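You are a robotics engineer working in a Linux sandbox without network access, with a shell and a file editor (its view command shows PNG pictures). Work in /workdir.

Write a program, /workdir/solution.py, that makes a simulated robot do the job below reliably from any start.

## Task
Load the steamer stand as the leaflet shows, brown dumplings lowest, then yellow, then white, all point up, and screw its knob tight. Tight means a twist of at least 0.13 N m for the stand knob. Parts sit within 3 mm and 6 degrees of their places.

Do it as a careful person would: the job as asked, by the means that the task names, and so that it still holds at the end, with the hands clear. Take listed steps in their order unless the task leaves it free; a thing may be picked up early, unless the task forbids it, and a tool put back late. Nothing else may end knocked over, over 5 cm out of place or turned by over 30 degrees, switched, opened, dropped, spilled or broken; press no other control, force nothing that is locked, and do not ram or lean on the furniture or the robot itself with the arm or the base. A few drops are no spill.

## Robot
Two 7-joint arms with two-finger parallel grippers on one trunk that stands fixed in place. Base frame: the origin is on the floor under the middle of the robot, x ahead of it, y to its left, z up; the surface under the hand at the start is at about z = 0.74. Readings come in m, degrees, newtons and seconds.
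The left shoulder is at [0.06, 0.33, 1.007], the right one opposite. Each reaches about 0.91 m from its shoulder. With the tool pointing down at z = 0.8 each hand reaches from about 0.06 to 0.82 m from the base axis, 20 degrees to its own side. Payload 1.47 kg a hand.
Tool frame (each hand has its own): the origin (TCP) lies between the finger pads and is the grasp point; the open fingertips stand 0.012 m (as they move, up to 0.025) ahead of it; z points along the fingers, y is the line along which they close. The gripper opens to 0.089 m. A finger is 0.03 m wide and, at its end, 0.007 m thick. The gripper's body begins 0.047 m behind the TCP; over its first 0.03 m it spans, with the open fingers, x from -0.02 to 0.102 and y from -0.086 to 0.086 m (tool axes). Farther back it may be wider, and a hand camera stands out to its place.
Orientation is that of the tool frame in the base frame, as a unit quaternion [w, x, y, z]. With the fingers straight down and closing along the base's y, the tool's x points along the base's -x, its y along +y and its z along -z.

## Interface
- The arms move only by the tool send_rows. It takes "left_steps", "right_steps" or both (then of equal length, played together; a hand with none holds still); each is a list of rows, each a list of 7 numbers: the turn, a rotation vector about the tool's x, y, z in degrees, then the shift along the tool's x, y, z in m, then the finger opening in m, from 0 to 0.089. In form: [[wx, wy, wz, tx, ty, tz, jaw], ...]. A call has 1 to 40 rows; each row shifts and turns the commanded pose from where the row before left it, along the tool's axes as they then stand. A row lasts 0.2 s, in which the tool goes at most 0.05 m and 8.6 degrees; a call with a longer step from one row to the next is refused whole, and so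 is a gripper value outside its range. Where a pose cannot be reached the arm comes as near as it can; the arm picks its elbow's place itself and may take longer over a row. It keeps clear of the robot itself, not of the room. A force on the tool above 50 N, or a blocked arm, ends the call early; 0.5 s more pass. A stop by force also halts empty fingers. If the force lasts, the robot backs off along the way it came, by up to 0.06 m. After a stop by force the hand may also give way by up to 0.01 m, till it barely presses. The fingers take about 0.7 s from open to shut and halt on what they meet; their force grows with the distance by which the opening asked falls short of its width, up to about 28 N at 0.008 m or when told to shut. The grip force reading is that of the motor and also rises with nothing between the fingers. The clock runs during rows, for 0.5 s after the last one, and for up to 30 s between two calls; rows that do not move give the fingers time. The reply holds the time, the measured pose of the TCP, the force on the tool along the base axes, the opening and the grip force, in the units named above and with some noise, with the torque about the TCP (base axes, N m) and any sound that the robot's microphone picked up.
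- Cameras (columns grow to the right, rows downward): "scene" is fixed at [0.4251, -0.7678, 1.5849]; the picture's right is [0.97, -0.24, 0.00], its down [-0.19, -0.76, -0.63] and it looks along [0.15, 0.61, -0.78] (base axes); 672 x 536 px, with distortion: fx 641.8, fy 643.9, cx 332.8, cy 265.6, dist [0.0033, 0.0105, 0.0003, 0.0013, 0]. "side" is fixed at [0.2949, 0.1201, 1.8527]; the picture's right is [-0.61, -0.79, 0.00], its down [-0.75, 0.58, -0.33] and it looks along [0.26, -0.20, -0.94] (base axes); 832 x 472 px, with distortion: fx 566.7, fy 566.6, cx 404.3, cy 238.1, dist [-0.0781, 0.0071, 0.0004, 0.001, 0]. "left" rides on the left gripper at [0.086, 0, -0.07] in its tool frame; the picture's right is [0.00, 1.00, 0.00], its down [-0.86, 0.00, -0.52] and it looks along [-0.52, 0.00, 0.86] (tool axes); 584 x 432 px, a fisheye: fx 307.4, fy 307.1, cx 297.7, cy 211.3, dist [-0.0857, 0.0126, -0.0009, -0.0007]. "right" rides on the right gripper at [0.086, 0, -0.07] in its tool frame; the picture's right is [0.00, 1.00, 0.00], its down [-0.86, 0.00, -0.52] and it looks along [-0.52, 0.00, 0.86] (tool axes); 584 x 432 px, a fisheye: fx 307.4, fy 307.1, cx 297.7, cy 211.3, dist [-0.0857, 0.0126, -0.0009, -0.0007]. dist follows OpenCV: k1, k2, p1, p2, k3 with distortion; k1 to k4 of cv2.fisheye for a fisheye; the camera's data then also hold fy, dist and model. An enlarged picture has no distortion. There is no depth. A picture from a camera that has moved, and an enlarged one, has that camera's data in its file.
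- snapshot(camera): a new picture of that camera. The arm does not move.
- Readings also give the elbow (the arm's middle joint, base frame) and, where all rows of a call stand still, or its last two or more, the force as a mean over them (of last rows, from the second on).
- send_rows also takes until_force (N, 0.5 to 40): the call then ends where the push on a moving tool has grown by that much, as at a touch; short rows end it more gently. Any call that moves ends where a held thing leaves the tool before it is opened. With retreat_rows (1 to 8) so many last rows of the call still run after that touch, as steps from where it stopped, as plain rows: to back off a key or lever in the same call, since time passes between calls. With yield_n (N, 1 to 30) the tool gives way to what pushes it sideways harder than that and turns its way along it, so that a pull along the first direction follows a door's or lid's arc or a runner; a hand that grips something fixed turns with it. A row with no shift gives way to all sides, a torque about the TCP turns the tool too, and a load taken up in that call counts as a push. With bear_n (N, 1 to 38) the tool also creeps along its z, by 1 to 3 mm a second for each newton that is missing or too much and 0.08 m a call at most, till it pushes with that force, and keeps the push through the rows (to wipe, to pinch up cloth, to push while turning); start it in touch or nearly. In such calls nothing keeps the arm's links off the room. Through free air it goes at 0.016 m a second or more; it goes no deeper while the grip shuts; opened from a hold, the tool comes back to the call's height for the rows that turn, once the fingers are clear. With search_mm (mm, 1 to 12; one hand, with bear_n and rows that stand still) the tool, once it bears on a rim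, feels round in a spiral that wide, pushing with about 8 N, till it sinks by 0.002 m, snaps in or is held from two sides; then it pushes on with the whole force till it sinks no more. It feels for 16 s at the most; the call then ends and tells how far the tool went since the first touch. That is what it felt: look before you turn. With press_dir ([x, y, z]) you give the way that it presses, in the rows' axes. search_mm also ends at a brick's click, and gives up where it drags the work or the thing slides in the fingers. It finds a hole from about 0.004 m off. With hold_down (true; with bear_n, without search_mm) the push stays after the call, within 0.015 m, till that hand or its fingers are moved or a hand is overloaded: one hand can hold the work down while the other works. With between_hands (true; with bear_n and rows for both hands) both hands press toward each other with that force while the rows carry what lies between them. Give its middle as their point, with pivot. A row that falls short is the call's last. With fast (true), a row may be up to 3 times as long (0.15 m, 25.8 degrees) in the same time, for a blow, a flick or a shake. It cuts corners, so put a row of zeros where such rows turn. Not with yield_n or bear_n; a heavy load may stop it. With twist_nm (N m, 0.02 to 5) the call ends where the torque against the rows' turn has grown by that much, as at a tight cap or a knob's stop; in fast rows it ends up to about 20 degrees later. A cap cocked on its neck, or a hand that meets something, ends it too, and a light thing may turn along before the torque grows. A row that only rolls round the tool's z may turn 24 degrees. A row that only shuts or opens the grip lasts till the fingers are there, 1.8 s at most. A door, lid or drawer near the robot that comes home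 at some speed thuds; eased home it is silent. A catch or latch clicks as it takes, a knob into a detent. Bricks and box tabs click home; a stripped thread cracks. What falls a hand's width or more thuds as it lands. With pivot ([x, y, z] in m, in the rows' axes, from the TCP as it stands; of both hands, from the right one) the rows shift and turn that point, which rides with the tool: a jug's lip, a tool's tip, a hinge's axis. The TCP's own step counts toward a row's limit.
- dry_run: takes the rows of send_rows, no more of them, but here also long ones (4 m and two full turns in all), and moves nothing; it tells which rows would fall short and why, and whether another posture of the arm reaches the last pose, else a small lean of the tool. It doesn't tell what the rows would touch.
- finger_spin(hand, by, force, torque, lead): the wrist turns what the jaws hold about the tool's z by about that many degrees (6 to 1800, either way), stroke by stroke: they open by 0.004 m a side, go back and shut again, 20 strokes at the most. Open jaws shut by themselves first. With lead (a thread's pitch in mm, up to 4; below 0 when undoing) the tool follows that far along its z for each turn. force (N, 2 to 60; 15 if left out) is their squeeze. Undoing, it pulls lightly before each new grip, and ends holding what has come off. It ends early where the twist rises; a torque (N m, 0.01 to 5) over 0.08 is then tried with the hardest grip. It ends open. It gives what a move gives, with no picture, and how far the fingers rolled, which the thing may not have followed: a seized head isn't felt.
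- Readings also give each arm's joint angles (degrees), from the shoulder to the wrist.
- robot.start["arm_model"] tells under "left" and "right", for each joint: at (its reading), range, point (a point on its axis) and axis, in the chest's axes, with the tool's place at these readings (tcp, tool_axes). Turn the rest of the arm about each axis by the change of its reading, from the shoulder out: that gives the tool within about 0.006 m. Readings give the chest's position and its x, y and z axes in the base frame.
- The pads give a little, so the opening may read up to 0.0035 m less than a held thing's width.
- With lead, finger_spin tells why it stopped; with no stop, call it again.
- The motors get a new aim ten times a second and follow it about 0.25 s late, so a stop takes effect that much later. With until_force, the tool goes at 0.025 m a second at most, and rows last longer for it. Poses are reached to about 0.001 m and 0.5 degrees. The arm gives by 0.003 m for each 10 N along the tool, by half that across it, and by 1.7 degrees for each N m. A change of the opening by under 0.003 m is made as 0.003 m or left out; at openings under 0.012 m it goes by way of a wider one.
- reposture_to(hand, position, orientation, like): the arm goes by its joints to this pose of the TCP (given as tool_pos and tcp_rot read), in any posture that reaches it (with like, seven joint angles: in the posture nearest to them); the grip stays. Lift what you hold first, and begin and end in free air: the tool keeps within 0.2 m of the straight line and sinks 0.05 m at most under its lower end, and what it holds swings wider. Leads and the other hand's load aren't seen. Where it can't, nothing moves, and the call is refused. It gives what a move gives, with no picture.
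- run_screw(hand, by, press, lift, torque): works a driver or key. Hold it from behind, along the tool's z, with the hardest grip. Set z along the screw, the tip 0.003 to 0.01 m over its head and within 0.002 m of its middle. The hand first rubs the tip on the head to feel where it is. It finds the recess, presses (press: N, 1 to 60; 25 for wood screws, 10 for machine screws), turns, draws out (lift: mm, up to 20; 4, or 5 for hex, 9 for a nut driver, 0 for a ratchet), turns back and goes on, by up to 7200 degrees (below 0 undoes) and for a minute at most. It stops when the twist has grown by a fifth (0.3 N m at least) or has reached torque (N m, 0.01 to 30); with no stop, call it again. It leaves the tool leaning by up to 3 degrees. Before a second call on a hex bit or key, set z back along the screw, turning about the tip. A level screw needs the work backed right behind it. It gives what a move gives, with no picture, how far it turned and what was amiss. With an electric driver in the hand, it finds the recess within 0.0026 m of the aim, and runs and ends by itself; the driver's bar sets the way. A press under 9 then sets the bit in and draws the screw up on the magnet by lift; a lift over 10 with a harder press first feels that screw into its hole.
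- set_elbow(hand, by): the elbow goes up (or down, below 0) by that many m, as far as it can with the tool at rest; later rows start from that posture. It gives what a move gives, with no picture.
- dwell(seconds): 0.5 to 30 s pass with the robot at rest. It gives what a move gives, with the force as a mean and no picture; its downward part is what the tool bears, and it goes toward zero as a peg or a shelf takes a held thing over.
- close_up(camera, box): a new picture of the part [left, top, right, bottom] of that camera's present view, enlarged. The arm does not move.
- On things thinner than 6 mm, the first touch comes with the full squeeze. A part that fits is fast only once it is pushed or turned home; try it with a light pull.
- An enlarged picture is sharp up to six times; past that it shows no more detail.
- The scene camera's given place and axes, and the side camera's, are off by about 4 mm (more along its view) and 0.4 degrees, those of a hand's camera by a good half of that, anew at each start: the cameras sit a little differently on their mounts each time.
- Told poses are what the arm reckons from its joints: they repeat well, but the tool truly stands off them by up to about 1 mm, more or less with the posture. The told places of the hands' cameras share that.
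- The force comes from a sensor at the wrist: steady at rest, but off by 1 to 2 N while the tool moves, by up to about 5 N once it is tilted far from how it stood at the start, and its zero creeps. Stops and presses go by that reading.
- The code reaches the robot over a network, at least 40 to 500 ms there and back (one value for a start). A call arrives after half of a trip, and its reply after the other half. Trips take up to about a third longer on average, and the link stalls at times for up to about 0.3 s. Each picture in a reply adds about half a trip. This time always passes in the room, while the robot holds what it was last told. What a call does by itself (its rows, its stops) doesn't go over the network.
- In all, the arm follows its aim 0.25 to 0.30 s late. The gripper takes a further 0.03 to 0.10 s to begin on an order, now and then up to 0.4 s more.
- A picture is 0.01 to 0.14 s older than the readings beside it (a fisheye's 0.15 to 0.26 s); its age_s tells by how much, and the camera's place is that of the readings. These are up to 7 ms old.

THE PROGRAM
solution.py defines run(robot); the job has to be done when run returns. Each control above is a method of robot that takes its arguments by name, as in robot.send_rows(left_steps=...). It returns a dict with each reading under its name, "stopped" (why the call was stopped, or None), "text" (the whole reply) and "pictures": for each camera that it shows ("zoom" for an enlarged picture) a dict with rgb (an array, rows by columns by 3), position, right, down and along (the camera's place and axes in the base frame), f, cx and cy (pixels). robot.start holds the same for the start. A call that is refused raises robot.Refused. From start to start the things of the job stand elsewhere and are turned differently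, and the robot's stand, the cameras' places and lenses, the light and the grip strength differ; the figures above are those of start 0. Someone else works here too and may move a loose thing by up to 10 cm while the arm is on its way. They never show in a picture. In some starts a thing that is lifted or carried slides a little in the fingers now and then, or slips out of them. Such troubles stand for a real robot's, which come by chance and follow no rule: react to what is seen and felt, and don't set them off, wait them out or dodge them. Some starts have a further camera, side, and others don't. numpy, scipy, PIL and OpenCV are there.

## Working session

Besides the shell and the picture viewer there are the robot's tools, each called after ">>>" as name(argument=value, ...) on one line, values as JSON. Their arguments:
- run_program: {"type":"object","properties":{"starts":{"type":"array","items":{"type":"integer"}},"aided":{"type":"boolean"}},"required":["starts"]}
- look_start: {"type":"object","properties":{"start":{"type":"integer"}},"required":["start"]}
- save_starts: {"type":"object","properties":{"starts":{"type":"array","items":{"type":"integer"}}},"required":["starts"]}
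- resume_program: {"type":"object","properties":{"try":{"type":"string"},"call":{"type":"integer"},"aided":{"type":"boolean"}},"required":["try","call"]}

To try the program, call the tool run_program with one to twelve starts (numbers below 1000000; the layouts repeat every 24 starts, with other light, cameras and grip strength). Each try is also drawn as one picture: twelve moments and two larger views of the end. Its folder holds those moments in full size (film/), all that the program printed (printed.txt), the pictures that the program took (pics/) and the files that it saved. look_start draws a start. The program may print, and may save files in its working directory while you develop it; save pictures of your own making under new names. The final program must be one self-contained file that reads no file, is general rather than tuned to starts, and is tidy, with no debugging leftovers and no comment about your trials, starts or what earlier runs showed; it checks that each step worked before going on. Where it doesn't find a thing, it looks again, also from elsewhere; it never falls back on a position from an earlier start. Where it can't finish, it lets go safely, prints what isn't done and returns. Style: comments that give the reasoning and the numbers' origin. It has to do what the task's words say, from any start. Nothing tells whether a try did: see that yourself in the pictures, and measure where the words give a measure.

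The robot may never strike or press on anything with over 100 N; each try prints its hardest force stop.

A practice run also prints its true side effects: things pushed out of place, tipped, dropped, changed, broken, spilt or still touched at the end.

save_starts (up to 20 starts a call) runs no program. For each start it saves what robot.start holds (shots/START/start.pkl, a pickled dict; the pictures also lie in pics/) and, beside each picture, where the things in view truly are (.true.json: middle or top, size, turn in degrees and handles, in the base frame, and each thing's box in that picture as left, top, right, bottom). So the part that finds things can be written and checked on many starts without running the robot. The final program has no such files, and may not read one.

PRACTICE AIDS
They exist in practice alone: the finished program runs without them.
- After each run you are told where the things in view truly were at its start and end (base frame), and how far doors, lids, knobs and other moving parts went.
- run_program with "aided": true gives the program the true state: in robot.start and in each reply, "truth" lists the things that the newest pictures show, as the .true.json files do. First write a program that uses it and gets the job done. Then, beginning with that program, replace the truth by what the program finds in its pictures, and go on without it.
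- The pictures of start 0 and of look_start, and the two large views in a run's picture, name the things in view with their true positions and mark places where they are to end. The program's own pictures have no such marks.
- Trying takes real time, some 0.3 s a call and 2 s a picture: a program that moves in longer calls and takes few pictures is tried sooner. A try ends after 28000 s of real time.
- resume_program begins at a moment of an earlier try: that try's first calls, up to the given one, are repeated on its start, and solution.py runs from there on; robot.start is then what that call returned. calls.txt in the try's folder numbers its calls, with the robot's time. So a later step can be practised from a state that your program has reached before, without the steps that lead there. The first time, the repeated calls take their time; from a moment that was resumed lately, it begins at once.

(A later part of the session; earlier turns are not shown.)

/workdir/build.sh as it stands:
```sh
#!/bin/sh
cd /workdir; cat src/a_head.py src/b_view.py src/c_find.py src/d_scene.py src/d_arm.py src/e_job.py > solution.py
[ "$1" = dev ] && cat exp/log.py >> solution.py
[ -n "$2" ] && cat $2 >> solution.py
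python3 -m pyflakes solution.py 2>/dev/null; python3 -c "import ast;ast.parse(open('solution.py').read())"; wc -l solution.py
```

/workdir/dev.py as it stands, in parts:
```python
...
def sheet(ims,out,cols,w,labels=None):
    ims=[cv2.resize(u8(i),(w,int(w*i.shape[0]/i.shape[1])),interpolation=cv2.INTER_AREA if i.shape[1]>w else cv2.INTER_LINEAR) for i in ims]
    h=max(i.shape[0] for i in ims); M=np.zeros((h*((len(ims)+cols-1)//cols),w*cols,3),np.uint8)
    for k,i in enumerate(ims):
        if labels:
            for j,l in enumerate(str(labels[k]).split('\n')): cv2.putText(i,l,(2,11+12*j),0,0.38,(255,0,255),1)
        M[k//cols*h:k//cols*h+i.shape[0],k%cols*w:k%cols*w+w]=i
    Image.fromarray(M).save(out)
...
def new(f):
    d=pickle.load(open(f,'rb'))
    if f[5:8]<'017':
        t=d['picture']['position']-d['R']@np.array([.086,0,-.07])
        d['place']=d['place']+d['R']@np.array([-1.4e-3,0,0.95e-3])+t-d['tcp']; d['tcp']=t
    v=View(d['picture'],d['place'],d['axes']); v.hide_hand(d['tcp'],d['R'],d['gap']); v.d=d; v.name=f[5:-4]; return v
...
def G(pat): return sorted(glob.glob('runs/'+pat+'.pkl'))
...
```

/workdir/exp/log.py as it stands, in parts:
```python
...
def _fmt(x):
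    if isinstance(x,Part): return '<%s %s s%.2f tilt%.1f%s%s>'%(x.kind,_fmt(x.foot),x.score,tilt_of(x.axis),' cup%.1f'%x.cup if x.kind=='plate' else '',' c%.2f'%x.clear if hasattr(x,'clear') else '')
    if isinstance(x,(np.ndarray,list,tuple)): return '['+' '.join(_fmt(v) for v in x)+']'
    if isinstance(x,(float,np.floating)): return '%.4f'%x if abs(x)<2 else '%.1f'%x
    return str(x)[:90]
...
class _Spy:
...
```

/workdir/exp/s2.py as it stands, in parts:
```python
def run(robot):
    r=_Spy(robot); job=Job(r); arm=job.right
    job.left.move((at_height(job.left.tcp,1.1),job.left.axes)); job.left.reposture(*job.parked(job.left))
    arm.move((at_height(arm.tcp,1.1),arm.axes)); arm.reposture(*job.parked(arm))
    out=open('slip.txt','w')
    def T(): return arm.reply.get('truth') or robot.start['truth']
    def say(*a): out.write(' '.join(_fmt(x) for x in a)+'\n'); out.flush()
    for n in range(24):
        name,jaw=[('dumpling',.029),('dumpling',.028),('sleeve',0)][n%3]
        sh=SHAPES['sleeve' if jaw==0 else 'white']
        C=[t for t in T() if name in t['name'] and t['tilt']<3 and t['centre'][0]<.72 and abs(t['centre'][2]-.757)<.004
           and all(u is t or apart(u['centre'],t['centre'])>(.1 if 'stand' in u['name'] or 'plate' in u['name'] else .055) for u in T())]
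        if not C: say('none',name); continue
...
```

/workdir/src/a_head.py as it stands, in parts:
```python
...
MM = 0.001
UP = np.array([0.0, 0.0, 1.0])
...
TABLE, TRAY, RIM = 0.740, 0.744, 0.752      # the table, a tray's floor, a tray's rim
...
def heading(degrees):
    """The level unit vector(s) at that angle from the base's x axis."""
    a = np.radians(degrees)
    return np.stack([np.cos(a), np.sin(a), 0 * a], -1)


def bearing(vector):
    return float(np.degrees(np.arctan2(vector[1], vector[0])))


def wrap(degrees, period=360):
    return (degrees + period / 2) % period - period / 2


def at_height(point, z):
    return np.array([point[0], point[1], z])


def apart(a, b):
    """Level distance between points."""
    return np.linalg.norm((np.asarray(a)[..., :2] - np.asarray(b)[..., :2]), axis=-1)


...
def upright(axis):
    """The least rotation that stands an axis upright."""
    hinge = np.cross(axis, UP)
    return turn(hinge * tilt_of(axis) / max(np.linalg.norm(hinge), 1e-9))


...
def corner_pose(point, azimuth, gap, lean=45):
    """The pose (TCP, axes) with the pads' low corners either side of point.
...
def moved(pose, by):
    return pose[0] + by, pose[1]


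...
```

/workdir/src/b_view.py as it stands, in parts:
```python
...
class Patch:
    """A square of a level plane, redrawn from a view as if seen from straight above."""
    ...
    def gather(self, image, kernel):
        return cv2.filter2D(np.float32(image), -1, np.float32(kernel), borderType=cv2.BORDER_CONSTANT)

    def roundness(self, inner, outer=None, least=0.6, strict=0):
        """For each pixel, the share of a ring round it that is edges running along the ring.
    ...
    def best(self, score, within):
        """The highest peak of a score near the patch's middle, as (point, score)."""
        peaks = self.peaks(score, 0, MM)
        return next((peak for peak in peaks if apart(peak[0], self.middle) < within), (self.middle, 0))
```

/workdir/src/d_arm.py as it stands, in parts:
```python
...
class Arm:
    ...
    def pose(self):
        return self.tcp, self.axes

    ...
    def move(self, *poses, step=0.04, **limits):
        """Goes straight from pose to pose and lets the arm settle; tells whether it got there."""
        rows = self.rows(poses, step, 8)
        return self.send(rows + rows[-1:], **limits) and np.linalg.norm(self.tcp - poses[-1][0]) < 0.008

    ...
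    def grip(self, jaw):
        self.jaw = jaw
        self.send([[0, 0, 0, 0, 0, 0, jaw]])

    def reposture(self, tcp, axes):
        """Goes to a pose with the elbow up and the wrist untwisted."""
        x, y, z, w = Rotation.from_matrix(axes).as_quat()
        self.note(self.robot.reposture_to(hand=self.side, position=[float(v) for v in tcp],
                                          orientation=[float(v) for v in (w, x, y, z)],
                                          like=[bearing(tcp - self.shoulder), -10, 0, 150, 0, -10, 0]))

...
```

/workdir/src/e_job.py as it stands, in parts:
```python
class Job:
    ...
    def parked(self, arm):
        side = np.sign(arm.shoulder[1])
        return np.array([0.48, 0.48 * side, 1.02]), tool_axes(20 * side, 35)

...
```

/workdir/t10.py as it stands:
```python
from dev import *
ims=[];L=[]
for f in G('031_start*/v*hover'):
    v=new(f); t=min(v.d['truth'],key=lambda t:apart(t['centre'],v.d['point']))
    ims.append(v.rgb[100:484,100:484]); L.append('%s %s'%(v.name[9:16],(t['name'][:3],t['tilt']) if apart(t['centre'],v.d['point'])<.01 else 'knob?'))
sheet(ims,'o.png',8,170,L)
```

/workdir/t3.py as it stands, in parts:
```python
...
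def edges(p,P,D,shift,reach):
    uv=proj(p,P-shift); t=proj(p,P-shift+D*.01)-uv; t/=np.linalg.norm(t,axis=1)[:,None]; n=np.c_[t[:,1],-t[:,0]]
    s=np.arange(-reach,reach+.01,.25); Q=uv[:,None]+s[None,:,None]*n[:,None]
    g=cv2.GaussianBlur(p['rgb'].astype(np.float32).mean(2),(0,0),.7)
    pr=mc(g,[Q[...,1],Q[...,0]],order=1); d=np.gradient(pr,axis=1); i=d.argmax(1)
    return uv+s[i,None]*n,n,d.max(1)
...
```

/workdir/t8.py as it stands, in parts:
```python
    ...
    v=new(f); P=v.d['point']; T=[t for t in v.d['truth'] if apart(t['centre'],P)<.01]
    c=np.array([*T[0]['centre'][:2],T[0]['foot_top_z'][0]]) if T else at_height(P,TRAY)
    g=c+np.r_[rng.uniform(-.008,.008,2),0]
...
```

```bash
cd /workdir && grep -hE "PLATE|KEY|MISHAP" runs/031_*/log.txt | cut -c1-420 | head -30; sed -i 's/030_start/031_start/' t10.py; python3 t10.py
```

```text
66 118s v10 PLATE 1 0 1.3000 [  0.  -0. -39.] 0 0.0000
103 184s v10 PLATE 3 1 3.4 [-1. -2. -0.] 0 0.0156
145 271s v10 PLATE 5 7 17.6 [-1. -2. -0.] 1 0.0156
48 71s v10 PLATE 0 0 1.6000 [-11.  61. -39.] 0 0.0000
169 319s v10 PLATE 7 7 17.6 [-0. -0. -3.] 0 0.0155
180 KEY right hand would fall short right hand would fall short: row 8, 9 (row 8: joint 3 at its end (1 is at the shoulder); short by 0.019 m and 0.0 degrees; no clear posture reaches the last pose from here) ['[-16.0 -28.0 -4.0 149.0 -5.0 24.0 4.0]', '[-21.0 -28.0 1.0000 149.0 1.0000 24.0 -0.0000]']
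181 KEY right hand would fall short right hand would fall short: row 10, 11 (row 10: joint 3 at its end (1 is at the shoulder); short by 0.011 m and 0.0 degrees; no clear posture reaches the last pose from here) ['[-16.0 -28.0 -4.0 149.0 -5.0 24.0 4.0]', '[-21.0 -28.0 1.0000 149.0 1.0000 24.0 -0.0000]']
182 KEY right hand would fall short right hand would fall short: row 10, 11 (row 10: joint 3 at its end (1 is at the shoulder); short by 0.01 m and 0.0 degrees; no clear posture reaches the last pose from here) ['[-16.0 -28.0 -4.0 149.0 -5.0 24.0 4.0]', '[-21.0 -28.0 1.0000 149.0 1.0000 24.0 -0.0000]']
183 KEY right hand would fall short right hand would fall short: row 8, 9 (row 8: the arm is stretched; short by 0.011 m and 0.0 degrees; no clear posture reaches the last pose from here) ['[-16.0 -28.0 -4.0 149.0 -5.0 24.0 4.0]', '[-21.0 -28.0 1.0000 149.0 1.0000 24.0 -0.0000]']
184 KEY right hand would fall short right hand would fall short: row 10, 11 (row 10: joint 3 at its end (1 is at the shoulder); short by 0.011 m and 0.0 degrees; no clear posture reaches the last pose from here) ['[-16.0 -28.0 -4.0 149.0 -5.0 24.0 4.0]', '[-21.0 -28.0 1.0000 149.0 1.0000 24.0 -0.0000]']
185 KEY right hand would fall short right hand would fall short: row 10, 11 (row 10: joint 3 at its end (1 is at the shoulder); short by 0.02 m and 0.0 degrees; no clear posture reaches the last pose from here) ['[-16.0 -28.0 -4.0 149.0 -5.0 24.0 4.0]', '[-21.0 -28.0 1.0000 149.0 1.0000 24.0 -0.0000]']
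187 KEY right hand would fall short right hand would fall short: row 8, 9 (row 8: joint 3 at its end (1 is at the shoulder); short by 0.01 m and 0.0 degrees; no clear posture reaches the last pose from here) ['[-16.0 -28.0 -4.0 149.0 -5.0 24.0 4.0]', '[-20.0 -28.0 1.0000 149.0 1.0000 24.0 -0.0000]']
188 KEY right hand would fall short right hand would fall short: row 10, 11 (row 10: joint 3 at its end (1 is at the shoulder); short by 0.01 m and 0.0 degrees; no clear posture reaches the last pose from here) ['[-16.0 -28.0 -4.0 149.0 -5.0 24.0 4.0]', '[-20.0 -28.0 1.0000 149.0 1.0000 24.0 -0.0000]']
189 KEY right hand would fall short right hand would fall short: row 10, 11 (row 10: joint 3 at its end (1 is at the shoulder); short by 0.01 m and 0.0 degrees; no clear posture reaches the last pose from here) ['[-16.0 -28.0 -4.0 149.0 -5.0 24.0 4.0]', '[-20.0 -28.0 1.0000 149.0 1.0000 24.0 -0.0000]']
190 KEY right hand would fall short right hand would fall short: row 8, 9 (row 8: the arm is stretched; short by 0.01 m and 0.0 degrees; no clear posture reaches the last pose from here) ['[-16.0 -28.0 -4.0 149.0 -5.0 24.0 4.0]', '[-20.0 -28.0 1.0000 149.0 1.0000 24.0 -0.0000]']
191 KEY right hand would fall short right hand would fall short: row 10, 11 (row 10: joint 3 at its end (1 is at the shoulder); short by 0.01 m and 0.0 degrees; no clear posture reaches the last pose from here) ['[-16.0 -28.0 -4.0 149.0 -5.0 24.0 4.0]', '[-20.0 -28.0 1.0000 149.0 1.0000 24.0 -0.0000]']
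192 KEY right hand would fall short right hand would fall short: row 10, 11 (row 10: joint 3 at its end (1 is at the shoulder); short by 0.01 m and 0.0 degrees; no clear posture reaches the last pose from here) ['[-16.0 -28.0 -4.0 149.0 -5.0 24.0 4.0]', '[-20.0 -28.0 1.0000 149.0 1.0000 24.0 -0.0000]']
122 212s v10 PLATE 4 2 4.8 [   1.   -2. -100.] 11 0.0000
151 268s v10 PLATE 6 5 11.6 [ 1. -2. -0.] 0 0.0157
```

```bash
cd /workdir; cat > exp/s3.py <<'E'

def run(robot):
    r=_Spy(robot); job=Job(r); arm=job.right
    for a in job.arms: a.move((at_height(a.tcp,1.1),a.axes)); a.reposture(*job.parked(a))
    out=open('slip.txt','w')
    def T(): return arm.reply.get('truth') or robot.start['truth']
    def say(*a): out.write(' '.join(_fmt(x) for x in a)+'\n'); out.flush()
    for n in range(75):
        step=[.004,.015,.04][n%3]
        C=[t for t in T() if 'sleeve' in t['name'] and t['tilt']<3]
        if not C: break
        t=C[(n//12)%len(C)]; c=np.array(t['centre'])
        def cur(): return min([u for u in T() if u['name']==t['name']] or [t],key=lambda u:np.linalg.norm(np.array(u['centre'])-c))
        foot=at_height(c,c[2]-.011); az=bearing(foot-arm.shoulder); pose=corner_pose(foot+.0018*UP,az,.0156); arm.jaw=.03
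        if apart(arm.tcp,pose[0])>.005: arm.move((at_height(arm.tcp,max(arm.tcp[2],pose[0][2]+.05)),arm.axes),moved(pose,.05*UP))
        if not arm.move(pose,step=.01,until_force=4): say('blocked'); continue
        arm.grip(0); off=np.array(cur()['centre'])-arm.tcp; t0=arm.reply['time_s']; ev=[]; tl=0
        for k,d in enumerate([(0,0,.03),(0,0,.12),(0,0,.02)]):
            ok=arm.move(moved(pose,np.array(d)),step=step)
            c=arm.tcp+off; u=cur(); e=(np.array(u['centre'])-c)*1e3
            if not ok or np.linalg.norm(e)>1.8 or abs(u['tilt']-tl)>1.5:
                ev.append('k%d t%.1f e%s tilt%d g%.4f'%(k,arm.reply['time_s']-t0,np.round(e).astype(int).tolist(),u['tilt'],arm.gap)); off=np.array(u['centre'])-arm.tcp; tl=u['tilt']
            if arm.gap<.01: break
        else: arm.move((at_height(pose[0],foot[2]+.0115-off[2]),pose[1]),step=.015)
        if ev: say(n,step,*ev)
        arm.grip(.03)
E
./build.sh dev exp/s3.py
```

```text
1241 solution.py
```

>>> run_program(starts=[24,29], aided=true)

```text
start 24: the program ran to its end; ended at 1121 s after 536 calls; force stops 0; side effects: none; picture: runs/032_start24/film.png
truly, at the start (base frame, m): steamer stand middle [0.645, -0.067, 0.819], turned -99.0 degrees; steamer plate middle [0.534, 0.206, 0.755], turned -87.0 degrees; brown dumpling middle [0.496, -0.224, 0.759], turned 87.0 degrees; brown dumpling middle [0.577, -0.298, 0.759], turned 127.0 degrees; brown dumpling middle [0.863, -0.426, 0.755], turned 159.0 degrees; spacer sleeve middle [0.465, -0.445, 0.755], turned 87.0 degrees; steamer plate middle [0.668, 0.293, 0.755], turned -87.0 degrees; yellow dumpling middle [0.581, -0.228, 0.759], turned 96.0 degrees; yellow dumpling middle [0.752, -0.227, 0.755], turned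 174.0 degrees; yellow dumpling middle [0.489, -0.364, 0.759], turned 176.0 degrees; spacer sleeve middle [0.531, -0.449, 0.755], turned 87.0 degrees; steamer plate middle [0.676, 0.133, 0.755], turned -87.0 degrees; white dumpling middle [0.65, -0.302, 0.759], turned -157.0 degrees; white dumpling middle [0.492, -0.294, 0.759], turned 145.0 degrees; white dumpling middle [0.574, -0.368, 0.759], turned -175.0 degrees; spacer sleeve middle [0.597, -0.452, 0.755], turned 87.0 degrees
truly, at the end (base frame, m): steamer stand middle [0.645, -0.067, 0.819], turned -99.0 degrees; steamer plate middle [0.534, 0.206, 0.755], turned -87.0 degrees; brown dumpling middle [0.496, -0.224, 0.759], turned 87.0 degrees; brown dumpling middle [0.577, -0.298, 0.759], turned 127.0 degrees; brown dumpling middle [0.863, -0.426, 0.755], turned 159.0 degrees; spacer sleeve middle [0.455, -0.438, 0.755], turned 90.0 degrees; steamer plate middle [0.668, 0.293, 0.755], turned -87.0 degrees; yellow dumpling middle [0.581, -0.228, 0.759], turned 96.0 degrees; yellow dumpling middle [0.752, -0.227, 0.755], turned 174.0 degrees; yellow dumpling middle [0.489, -0.364, 0.759], turned 176.0 degrees; spacer sleeve middle [0.527, -0.442, 0.755], turned 92.0 degrees; steamer plate middle [0.676, 0.133, 0.755], turned -87.0 degrees; white dumpling middle [0.65, -0.302, 0.759], turned -157.0 degrees; white dumpling middle [0.492, -0.294, 0.759], turned 145.0 degrees; white dumpling middle [0.574, -0.368, 0.759], turned -175.0 degrees; spacer sleeve middle [0.588, -0.449, 0.755], turned 92.0 degrees

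start 29: the program ran to its end; ended at 1005 s after 536 calls; force stops 0; side effects: none; picture: runs/032_start29/film.png
truly, at the start (base frame, m): steamer stand middle [0.594, 0.107, 0.819], turned -7.0 degrees; steamer plate middle [0.536, 0.366, 0.755], turned -94.0 degrees; brown dumpling middle [0.488, -0.049, 0.759], turned 92.0 degrees; brown dumpling middle [0.576, -0.116, 0.759], turned 132.0 degrees; brown dumpling middle [0.708, -0.224, 0.759], turned 129.0 degrees; spacer sleeve middle [0.477, -0.273, 0.755], turned 92.0 degrees; steamer plate middle [0.679, 0.436, 0.755], turned -94.0 degrees; yellow dumpling middle [0.573, -0.046, 0.759], turned 101.0 degrees; yellow dumpling middle [0.824, -0.184, 0.755], turned 61.0 degrees; yellow dumpling middle [0.494, -0.189, 0.759], turned -179.0 degrees; spacer sleeve middle [0.543, -0.27, 0.755], turned 92.0 degrees; steamer plate middle [0.668, 0.276, 0.755], turned -94.0 degrees; white dumpling middle [0.759, -0.063, 0.755], turned -147.0 degrees; white dumpling middle [0.491, -0.119, 0.759], turned 150.0 degrees; white dumpling middle [0.579, -0.186, 0.759], turned -170.0 degrees; spacer sleeve middle [0.609, -0.268, 0.755], turned 92.0 degrees
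truly, at the end (base frame, m): steamer stand middle [0.594, 0.107, 0.819], turned -7.0 degrees; steamer plate middle [0.536, 0.366, 0.755], turned -94.0 degrees; brown dumpling middle [0.488, -0.049, 0.759], turned 92.0 degrees; brown dumpling middle [0.576, -0.116, 0.759], turned 132.0 degrees; brown dumpling middle [0.708, -0.224, 0.759], turned 129.0 degrees; spacer sleeve middle [0.47, -0.273, 0.755], turned 83.0 degrees; steamer plate middle [0.679, 0.436, 0.755], turned -94.0 degrees; yellow dumpling middle [0.573, -0.046, 0.759], turned 101.0 degrees; yellow dumpling middle [0.824, -0.184, 0.755], turned 61.0 degrees; yellow dumpling middle [0.494, -0.189, 0.759], turned -179.0 degrees; spacer sleeve middle [0.529, -0.274, 0.755], turned 82.0 degrees; steamer plate middle [0.668, 0.276, 0.755], turned -94.0 degrees; white dumpling middle [0.759, -0.063, 0.755], turned -147.0 degrees; white dumpling middle [0.491, -0.119, 0.759], turned 150.0 degrees; white dumpling middle [0.579, -0.186, 0.759], turned -170.0 degrees; spacer sleeve middle [0.597, -0.266, 0.755], turned 82.0 degrees
```

```bash
cd /workdir && cat runs/032_*/slip.txt
```

```text
13 0.0150 k1 t4.2 e[0, 0, -10] tilt7 g0.0156
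15 0.0040 k1 t8.6 e[0, 0, -2] tilt1 g0.0156
45 0.0040 k2 t15.0 e[-1, 0, 0] tilt2 g0.0156
50 0.0400 k0 t1.4 e[-1, 0, -3] tilt1 g0.0156
63 0.0040 k0 t2.8 e[-1, 1, -4] tilt4 g0.0156
36 0.0040 k2 t14.3 e[-2, -1, -1] tilt2 g0.0157
42 0.0040 k0 t2.6 e[-2, 1, -1] tilt2 g0.0157
46 0.0150 k1 t3.8 e[-1, 1, 0] tilt2 g0.0157
64 0.0150 k2 t5.9 e[-1, 0, 0] tilt2 g0.0157
66 0.0040 k2 t14.3 e[-2, -1, 0] tilt2 g0.0157
68 0.0400 k2 t4.3 e[-2, 0, -1] tilt2 g0.0157
```

View /workdir/o.png

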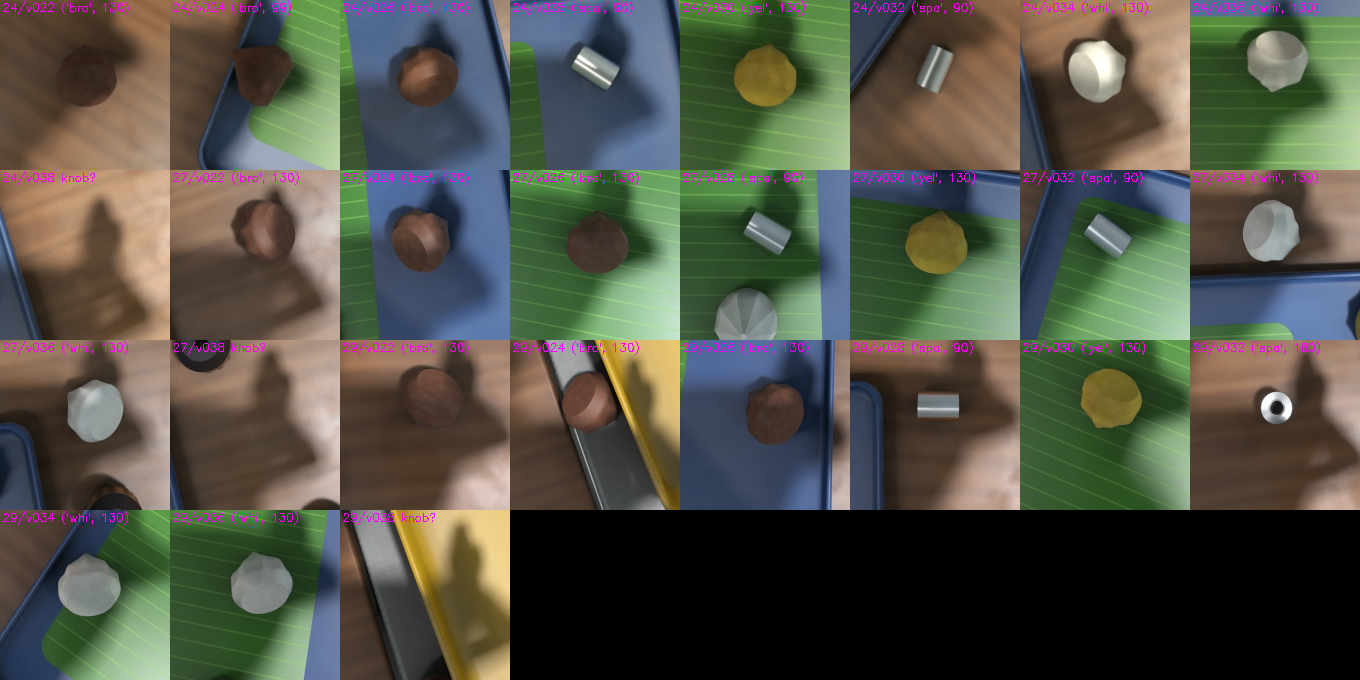

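```bash
cd /workdir
cat > m.py <<'E'
from dev import *
RINGS={'d':((12,0),(15.8,6),(14.8,14),(9,21),(1,31.5)),'sleeve':((8,0),(8,22)),'knob':((14.7,0),(14.7,23),(12,28))}
BORE={'d':((),()),'sleeve':((4.5,),(4.5,)),'knob':((3.5,),())}
def slide(v,P,z): return v.place+(P-v.place)*(z-v.place[2])/(P[...,2:]-v.place[2])
CIRC=heading(np.arange(0,360,10))
def rings(kind,mid,axis,R=None):
    R=np.array(RINGS[kind] if R is None else R)*MM; H=np.array(RINGS[kind])[-1,1]*MM
    return mid+(R[:,0,None,None]*CIRC+(R[:,1,None,None]-H/2)*UP)@upright(axis if axis[2]>-1 else axis+1e-9)
def rest(kind,xy,z,axis):
    return at_height(xy,z-rings(kind,np.zeros(3),axis)[...,2].min())
def stencil(p,kind,mid,axis,blur=.35):
    n=int(.028*p.scale); im=np.zeros((2*n+1,2*n+1),np.uint8); v=p.view; z=p.middle[2]; c=slide(v,mid,z)
    def fill(P,s): cv2.fillConvexPoly(im,cv2.convexHull(np.int32(np.round(((slide(v,P.reshape(-1,3),z)-c)[:,:2]*p.scale+n)*16))),s,cv2.LINE_8,4)
    R=rings(kind,mid,axis)
    for k in range(len(R)-1): fill(R[k:k+2],120)
    top=int((v.place-mid)@axis>0)
    if not(kind=='d' and top): fill(R[-top],200)
    for r in BORE[kind][top]: fill(rings(kind,mid,axis,[(r,RINGS[kind][-top][1])]),80)
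    f=cv2.GaussianBlur(np.float32(im),(0,0),max(blur*MM*p.scale,.6)); s=np.gradient(f,axis=1)+1j*np.gradient(f,axis=0)
    k=s**2/(abs(s)+1e-6); return k/abs(k).sum(),c-mid
def likeness(p,kind,mid,axis,strict=.5,least=.7,blur=.35):
    k,off=stencil(p,kind,mid,axis,blur); w=abs(k)
    t=p.gather(p.edges.real,k.real)+p.gather(p.edges.imag,k.imag)
    if strict: t-=strict*np.hypot(p.gather(p.edges.real,w),p.gather(p.edges.imag,w))
    t/=np.maximum(p.gather(p.free,w),least)
    return ndimage.shift(t,-off[1::-1]*p.scale,order=1)
def ax(h,t): return heading(h)*np.sin(np.radians(t))+UP*np.cos(np.radians(t))
def overlay(v,kind,mid,axis,half=.03):
    p=Patch(v,mid,half,4000); k,_=stencil(p,kind,mid,axis,.1); im=np.sqrt(p.rgb.clip(0)/255)*270; n=k.shape[0]//2; h=p.half
    im[h-n:h+n+1,h-n:h+n+1][abs(k)>.55*abs(k).max()*.55]=(255,0,0); return im
E
cat > t11.py <<'E'
from m import *
import time
ims=[];L=[]
F=G('031_start*/v*hover')
for f in F:
    v=new(f); t=min(v.d['truth'],key=lambda t:apart(t['centre'],v.d['point']))
    if apart(t['centre'],v.d['point'])>.01: continue
    kind='d' if 'dump' in t['name'] else 'sleeve'; z=t['foot_top_z'][0]; z=TRAY if t['centre'][2]>(.753 if kind=='d' else .750) else TABLE
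    V=[v,new(f.replace('hover','high').replace(f[-13:-10],'%03d'%(int(f[-13:-10])-1)))]
    P=[Patch(u,at_height(t['centre'],z+.013),.04,2000) for u in V]
    res=[]
    for tl in ((0,59,99,130) if kind=='d' else (0,90)):
        for h in (range(0,360,15) if tl else [0]):
            a=ax(h,tl); m=rest(kind,t['centre'],z,a); S=[likeness(p,kind,m,a) for p in P]
            res.append((P[0].best(S[0],.01),P[0].best((S[0]+S[1])/2,.01),P[0].best(S[1],.01),tl,h,m[2]))
    s=''
    for j in (0,2,1):
        b=max(res,key=lambda r:r[j][1]); o=max([r for r in res if abs(wrap(r[4]-b[4],360 if kind=='d' else 180))>35 or r[3]==0 if r is not b],key=lambda r:r[j][1])
        s+='t%d h%d %.2f/%.2f\n'%(b[3],b[4],b[j][1],o[j][1])
    ims.append(overlay(v,kind,at_height(b[1][0],b[5]),ax(b[4],b[3]))); L.append(s+'true t%d %s'%(t['tilt'],np.round((b[1][0]-t['centre'])[:2]*1e3)))
sheet(ims,'o.png',6,220,L)
E
time python3 t11.py
```

```text
real	0m43.869s
user	0m43.030s
sys	0m0.316s
```

View /workdir/o.png

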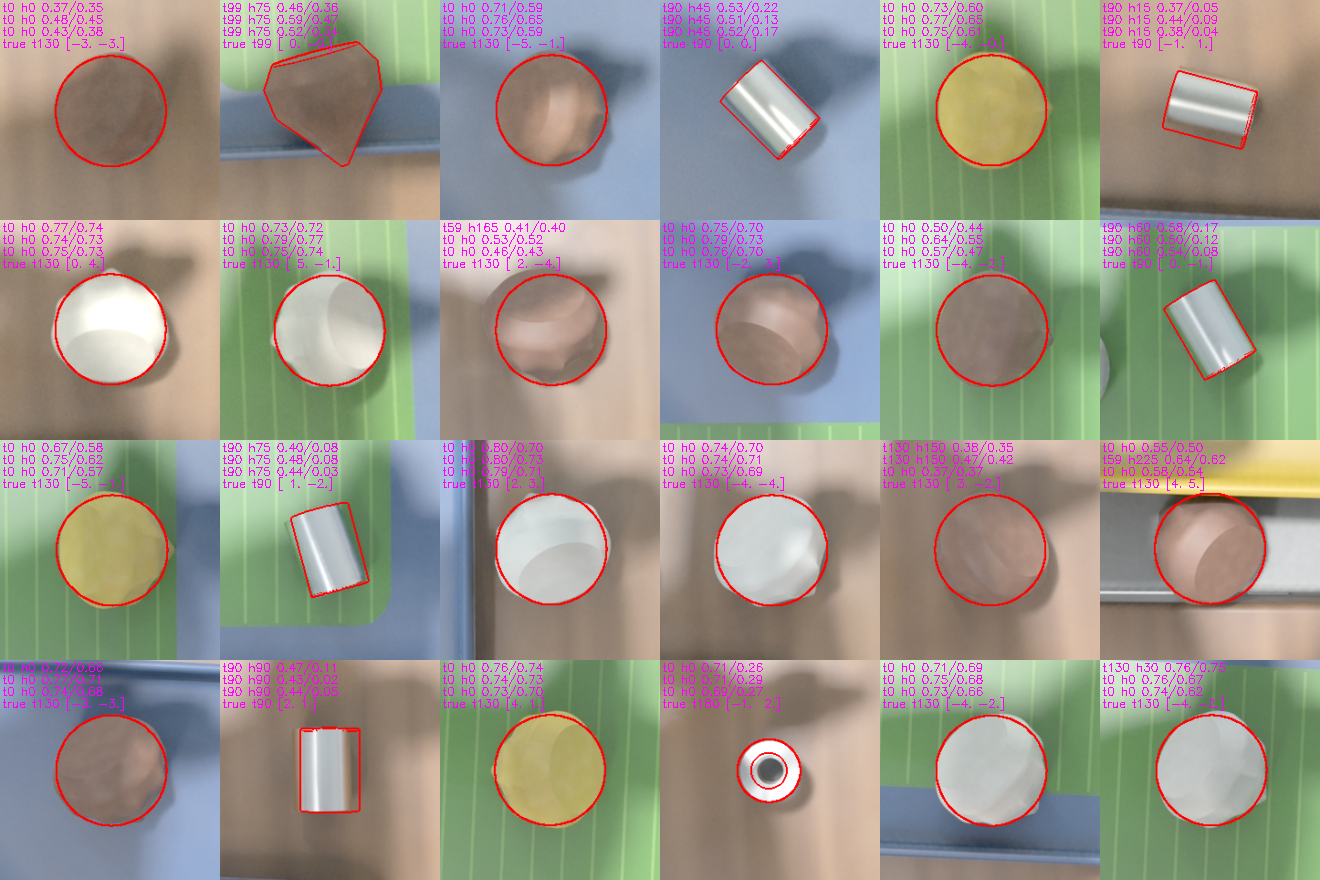

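```bash
cd /workdir && cat > t12.py <<'E'
from m import *
def star(view, band, within=0.010):
    patch = Patch(view, band, within + 0.012, 4000)
    grey = np.log(cv2.GaussianBlur(patch.rgb.sum(2), (0, 0), 0.8) + 20)
    body = np.float32(apart(patch.points, band) < 0.014) * patch.free
    steps = np.arange(-within, within, 0.4 * MM)
    tries = np.stack(np.meshgrid(steps, steps), -1).reshape(-1, 1, 2)
    A=np.arange(0,365,5); D=[];W=[]
    for radius in np.arange(3, 11, 0.5) * MM:
        where = np.float32((tries + radius * heading(A)[:, :2]) * patch.scale + patch.half)
        inside = cv2.remap(body, where, None, cv2.INTER_LINEAR); W.append(inside[:, 1:] * inside[:, :-1])
        D.append(np.clip(np.diff(cv2.remap(grey, where, None, cv2.INTER_LINEAR), axis=1), -0.15, 0.15))
    D=np.array(D);W=np.array(W)
    prof=(D*W).sum(0)/(W.sum(0)+3); sharp=np.sqrt((prof**2).sum(1)); k=sharp.argmax()
    coh=(prof**2*(W.sum(0)+3)).sum(1)/(D**2*W).sum((0,2))
    n9=abs(np.abs(prof)@np.exp(9j*np.radians(A[:-1]))); n18=abs(np.abs(prof)@np.exp(18j*np.radians(A[:-1])))
    flat=np.abs(prof[k]).sum()**2/(prof[k]**2).sum()/72
    st=-patch.roundness(3*MM,10*MM,strict=0)
    c=patch.best(st,.004)
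    return np.linalg.norm(tries[k]),sharp[k]/np.percentile(sharp,90),coh[k],np.linalg.norm(tries[coh.argmax()]),coh.max(),c[1],apart(c[0],band)
R=[]
for f in G('02[67]_start*/v*examine')+G('019_start*/v*examine')+G('031_start*/v*hover'):
    v=new(f); T=v.d['truth']
    if not T: continue
    t=min(T,key=lambda t:apart(t['centre'],v.d['point']))
    if apart(t['centre'],v.d['point'])>.008 or 'dump' not in t['name']: continue
    m=np.array(t['centre']); p=Patch(v,m-.006*UP,.035,2500); c,s=p.best(likeness(p,'d',m,UP),.012)
    R.append((t['tilt']>5,t['name'][0],s,*star(v,c),*( (c-m)[:2]*1e3),v.name))
for g in (0,1):
  for col in 'byw':
    X=np.array([r[2:-1] for r in R if r[0]==g and r[1]==col]); X[:,[1,4,7]]*=1e3
    print(g,col,len(X)); print(np.round(np.percentile(X,[0,50,100],axis=0),2))
E
time python3 t12.py
```

```text
0 b 43
[[ 0.26  0.    1.37  0.51  0.    0.51  0.04  0.01 -0.98 -1.3 ]
 [ 0.64  0.4   1.46  0.69  0.4   0.69  0.08  0.76 -0.   -0.4 ]
 [ 0.76  1.44  1.55  0.73 12.5   0.73  0.14  1.99  1.45  1.05]]
0 y 12
[[ 0.72  0.4   1.21  0.64  0.    0.66  0.06  0.01 -0.36 -1.22]
 [ 0.86  0.48  1.41  0.7   0.48  0.7   0.08  1.12  0.18 -0.7 ]
 [ 0.89  0.89  1.56  0.74  0.89  0.74  0.2   3.27  0.71 -0.09]]
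0 w 9
[[ 0.79  0.    1.3   0.67  0.    0.68  0.05  0.77 -0.65 -1.2 ]
 [ 0.87  0.4   1.35  0.71  0.4   0.72  0.13  1.46  0.22 -0.81]
 [ 0.91  0.57  1.53  0.76  0.8   0.76  0.15  3.52  0.8  -0.28]]
1 b 9
[[ 0.32  6.32  1.09  0.47  7.61  0.52  0.    0.   -5.2  -6.91]
 [ 0.46  8.77  1.14  0.59 10.    0.61  0.    0.   -3.12 -2.63]
 [ 0.68 11.87  1.44  0.7  13.32  0.73  0.01  3.72  4.76  4.86]]
1 y 3
[[ 0.58  8.4   1.21  0.43  8.81  0.52  0.    0.   -5.01 -1.26]
 [ 0.61  8.49  1.21  0.51  8.94  0.58  0.    0.   -4.52 -0.47]
 [ 0.62 10.73  1.46  0.59 12.76  0.59  0.03  2.33  4.19  1.15]]
1 w 6
[[ 0.6   2.88  1.15  0.52  8.8   0.59  0.    0.   -4.37 -4.44]
 [ 0.66  8.2   1.21  0.61  9.57  0.66  0.01  0.63 -2.28 -1.96]
 [ 0.72 10.73  1.28  0.75 14.14  0.76  0.07  2.74  4.55  3.94]]
real	0m10.287s
user	0m17.870s
sys	0m0.732s
```

```bash
cd /workdir; cat build.sh; wc -l src/* exp/* m.py dev.py
```

```text
#!/bin/sh
cd /workdir; cat src/a_head.py src/b_view.py src/c_find.py src/d_scene.py src/d_arm.py src/e_job.py > solution.py
[ "$1" = dev ] && cat exp/log.py >> solution.py
[ -n "$2" ] && cat $2 >> solution.py
python3 -m pyflakes solution.py 2>/dev/null; python3 -c "import ast;ast.parse(open('solution.py').read())"; wc -l solution.py
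  121 src/a_head.py
  145 src/b_view.py
  217 src/c_find.py
  178 src/d_arm.py
  121 src/d_scene.py
  374 src/e_job.py
   31 exp/c1.py
   12 exp/e10.py
   28 exp/e2.py
   32 exp/e3.py
   39 exp/e4.py
   52 exp/e5.py
   20 exp/e6.py
   21 exp/e7.py
   29 exp/e8.py
   17 exp/e9.py
   13 exp/g1.py
   42 exp/g2.py
   12 exp/g3.py
   59 exp/log.py
   55 exp/m1.py
   37 exp/s1.py
   38 exp/s2.py
   26 exp/s3.py
   30 m.py
   47 dev.py
 1796 total
```

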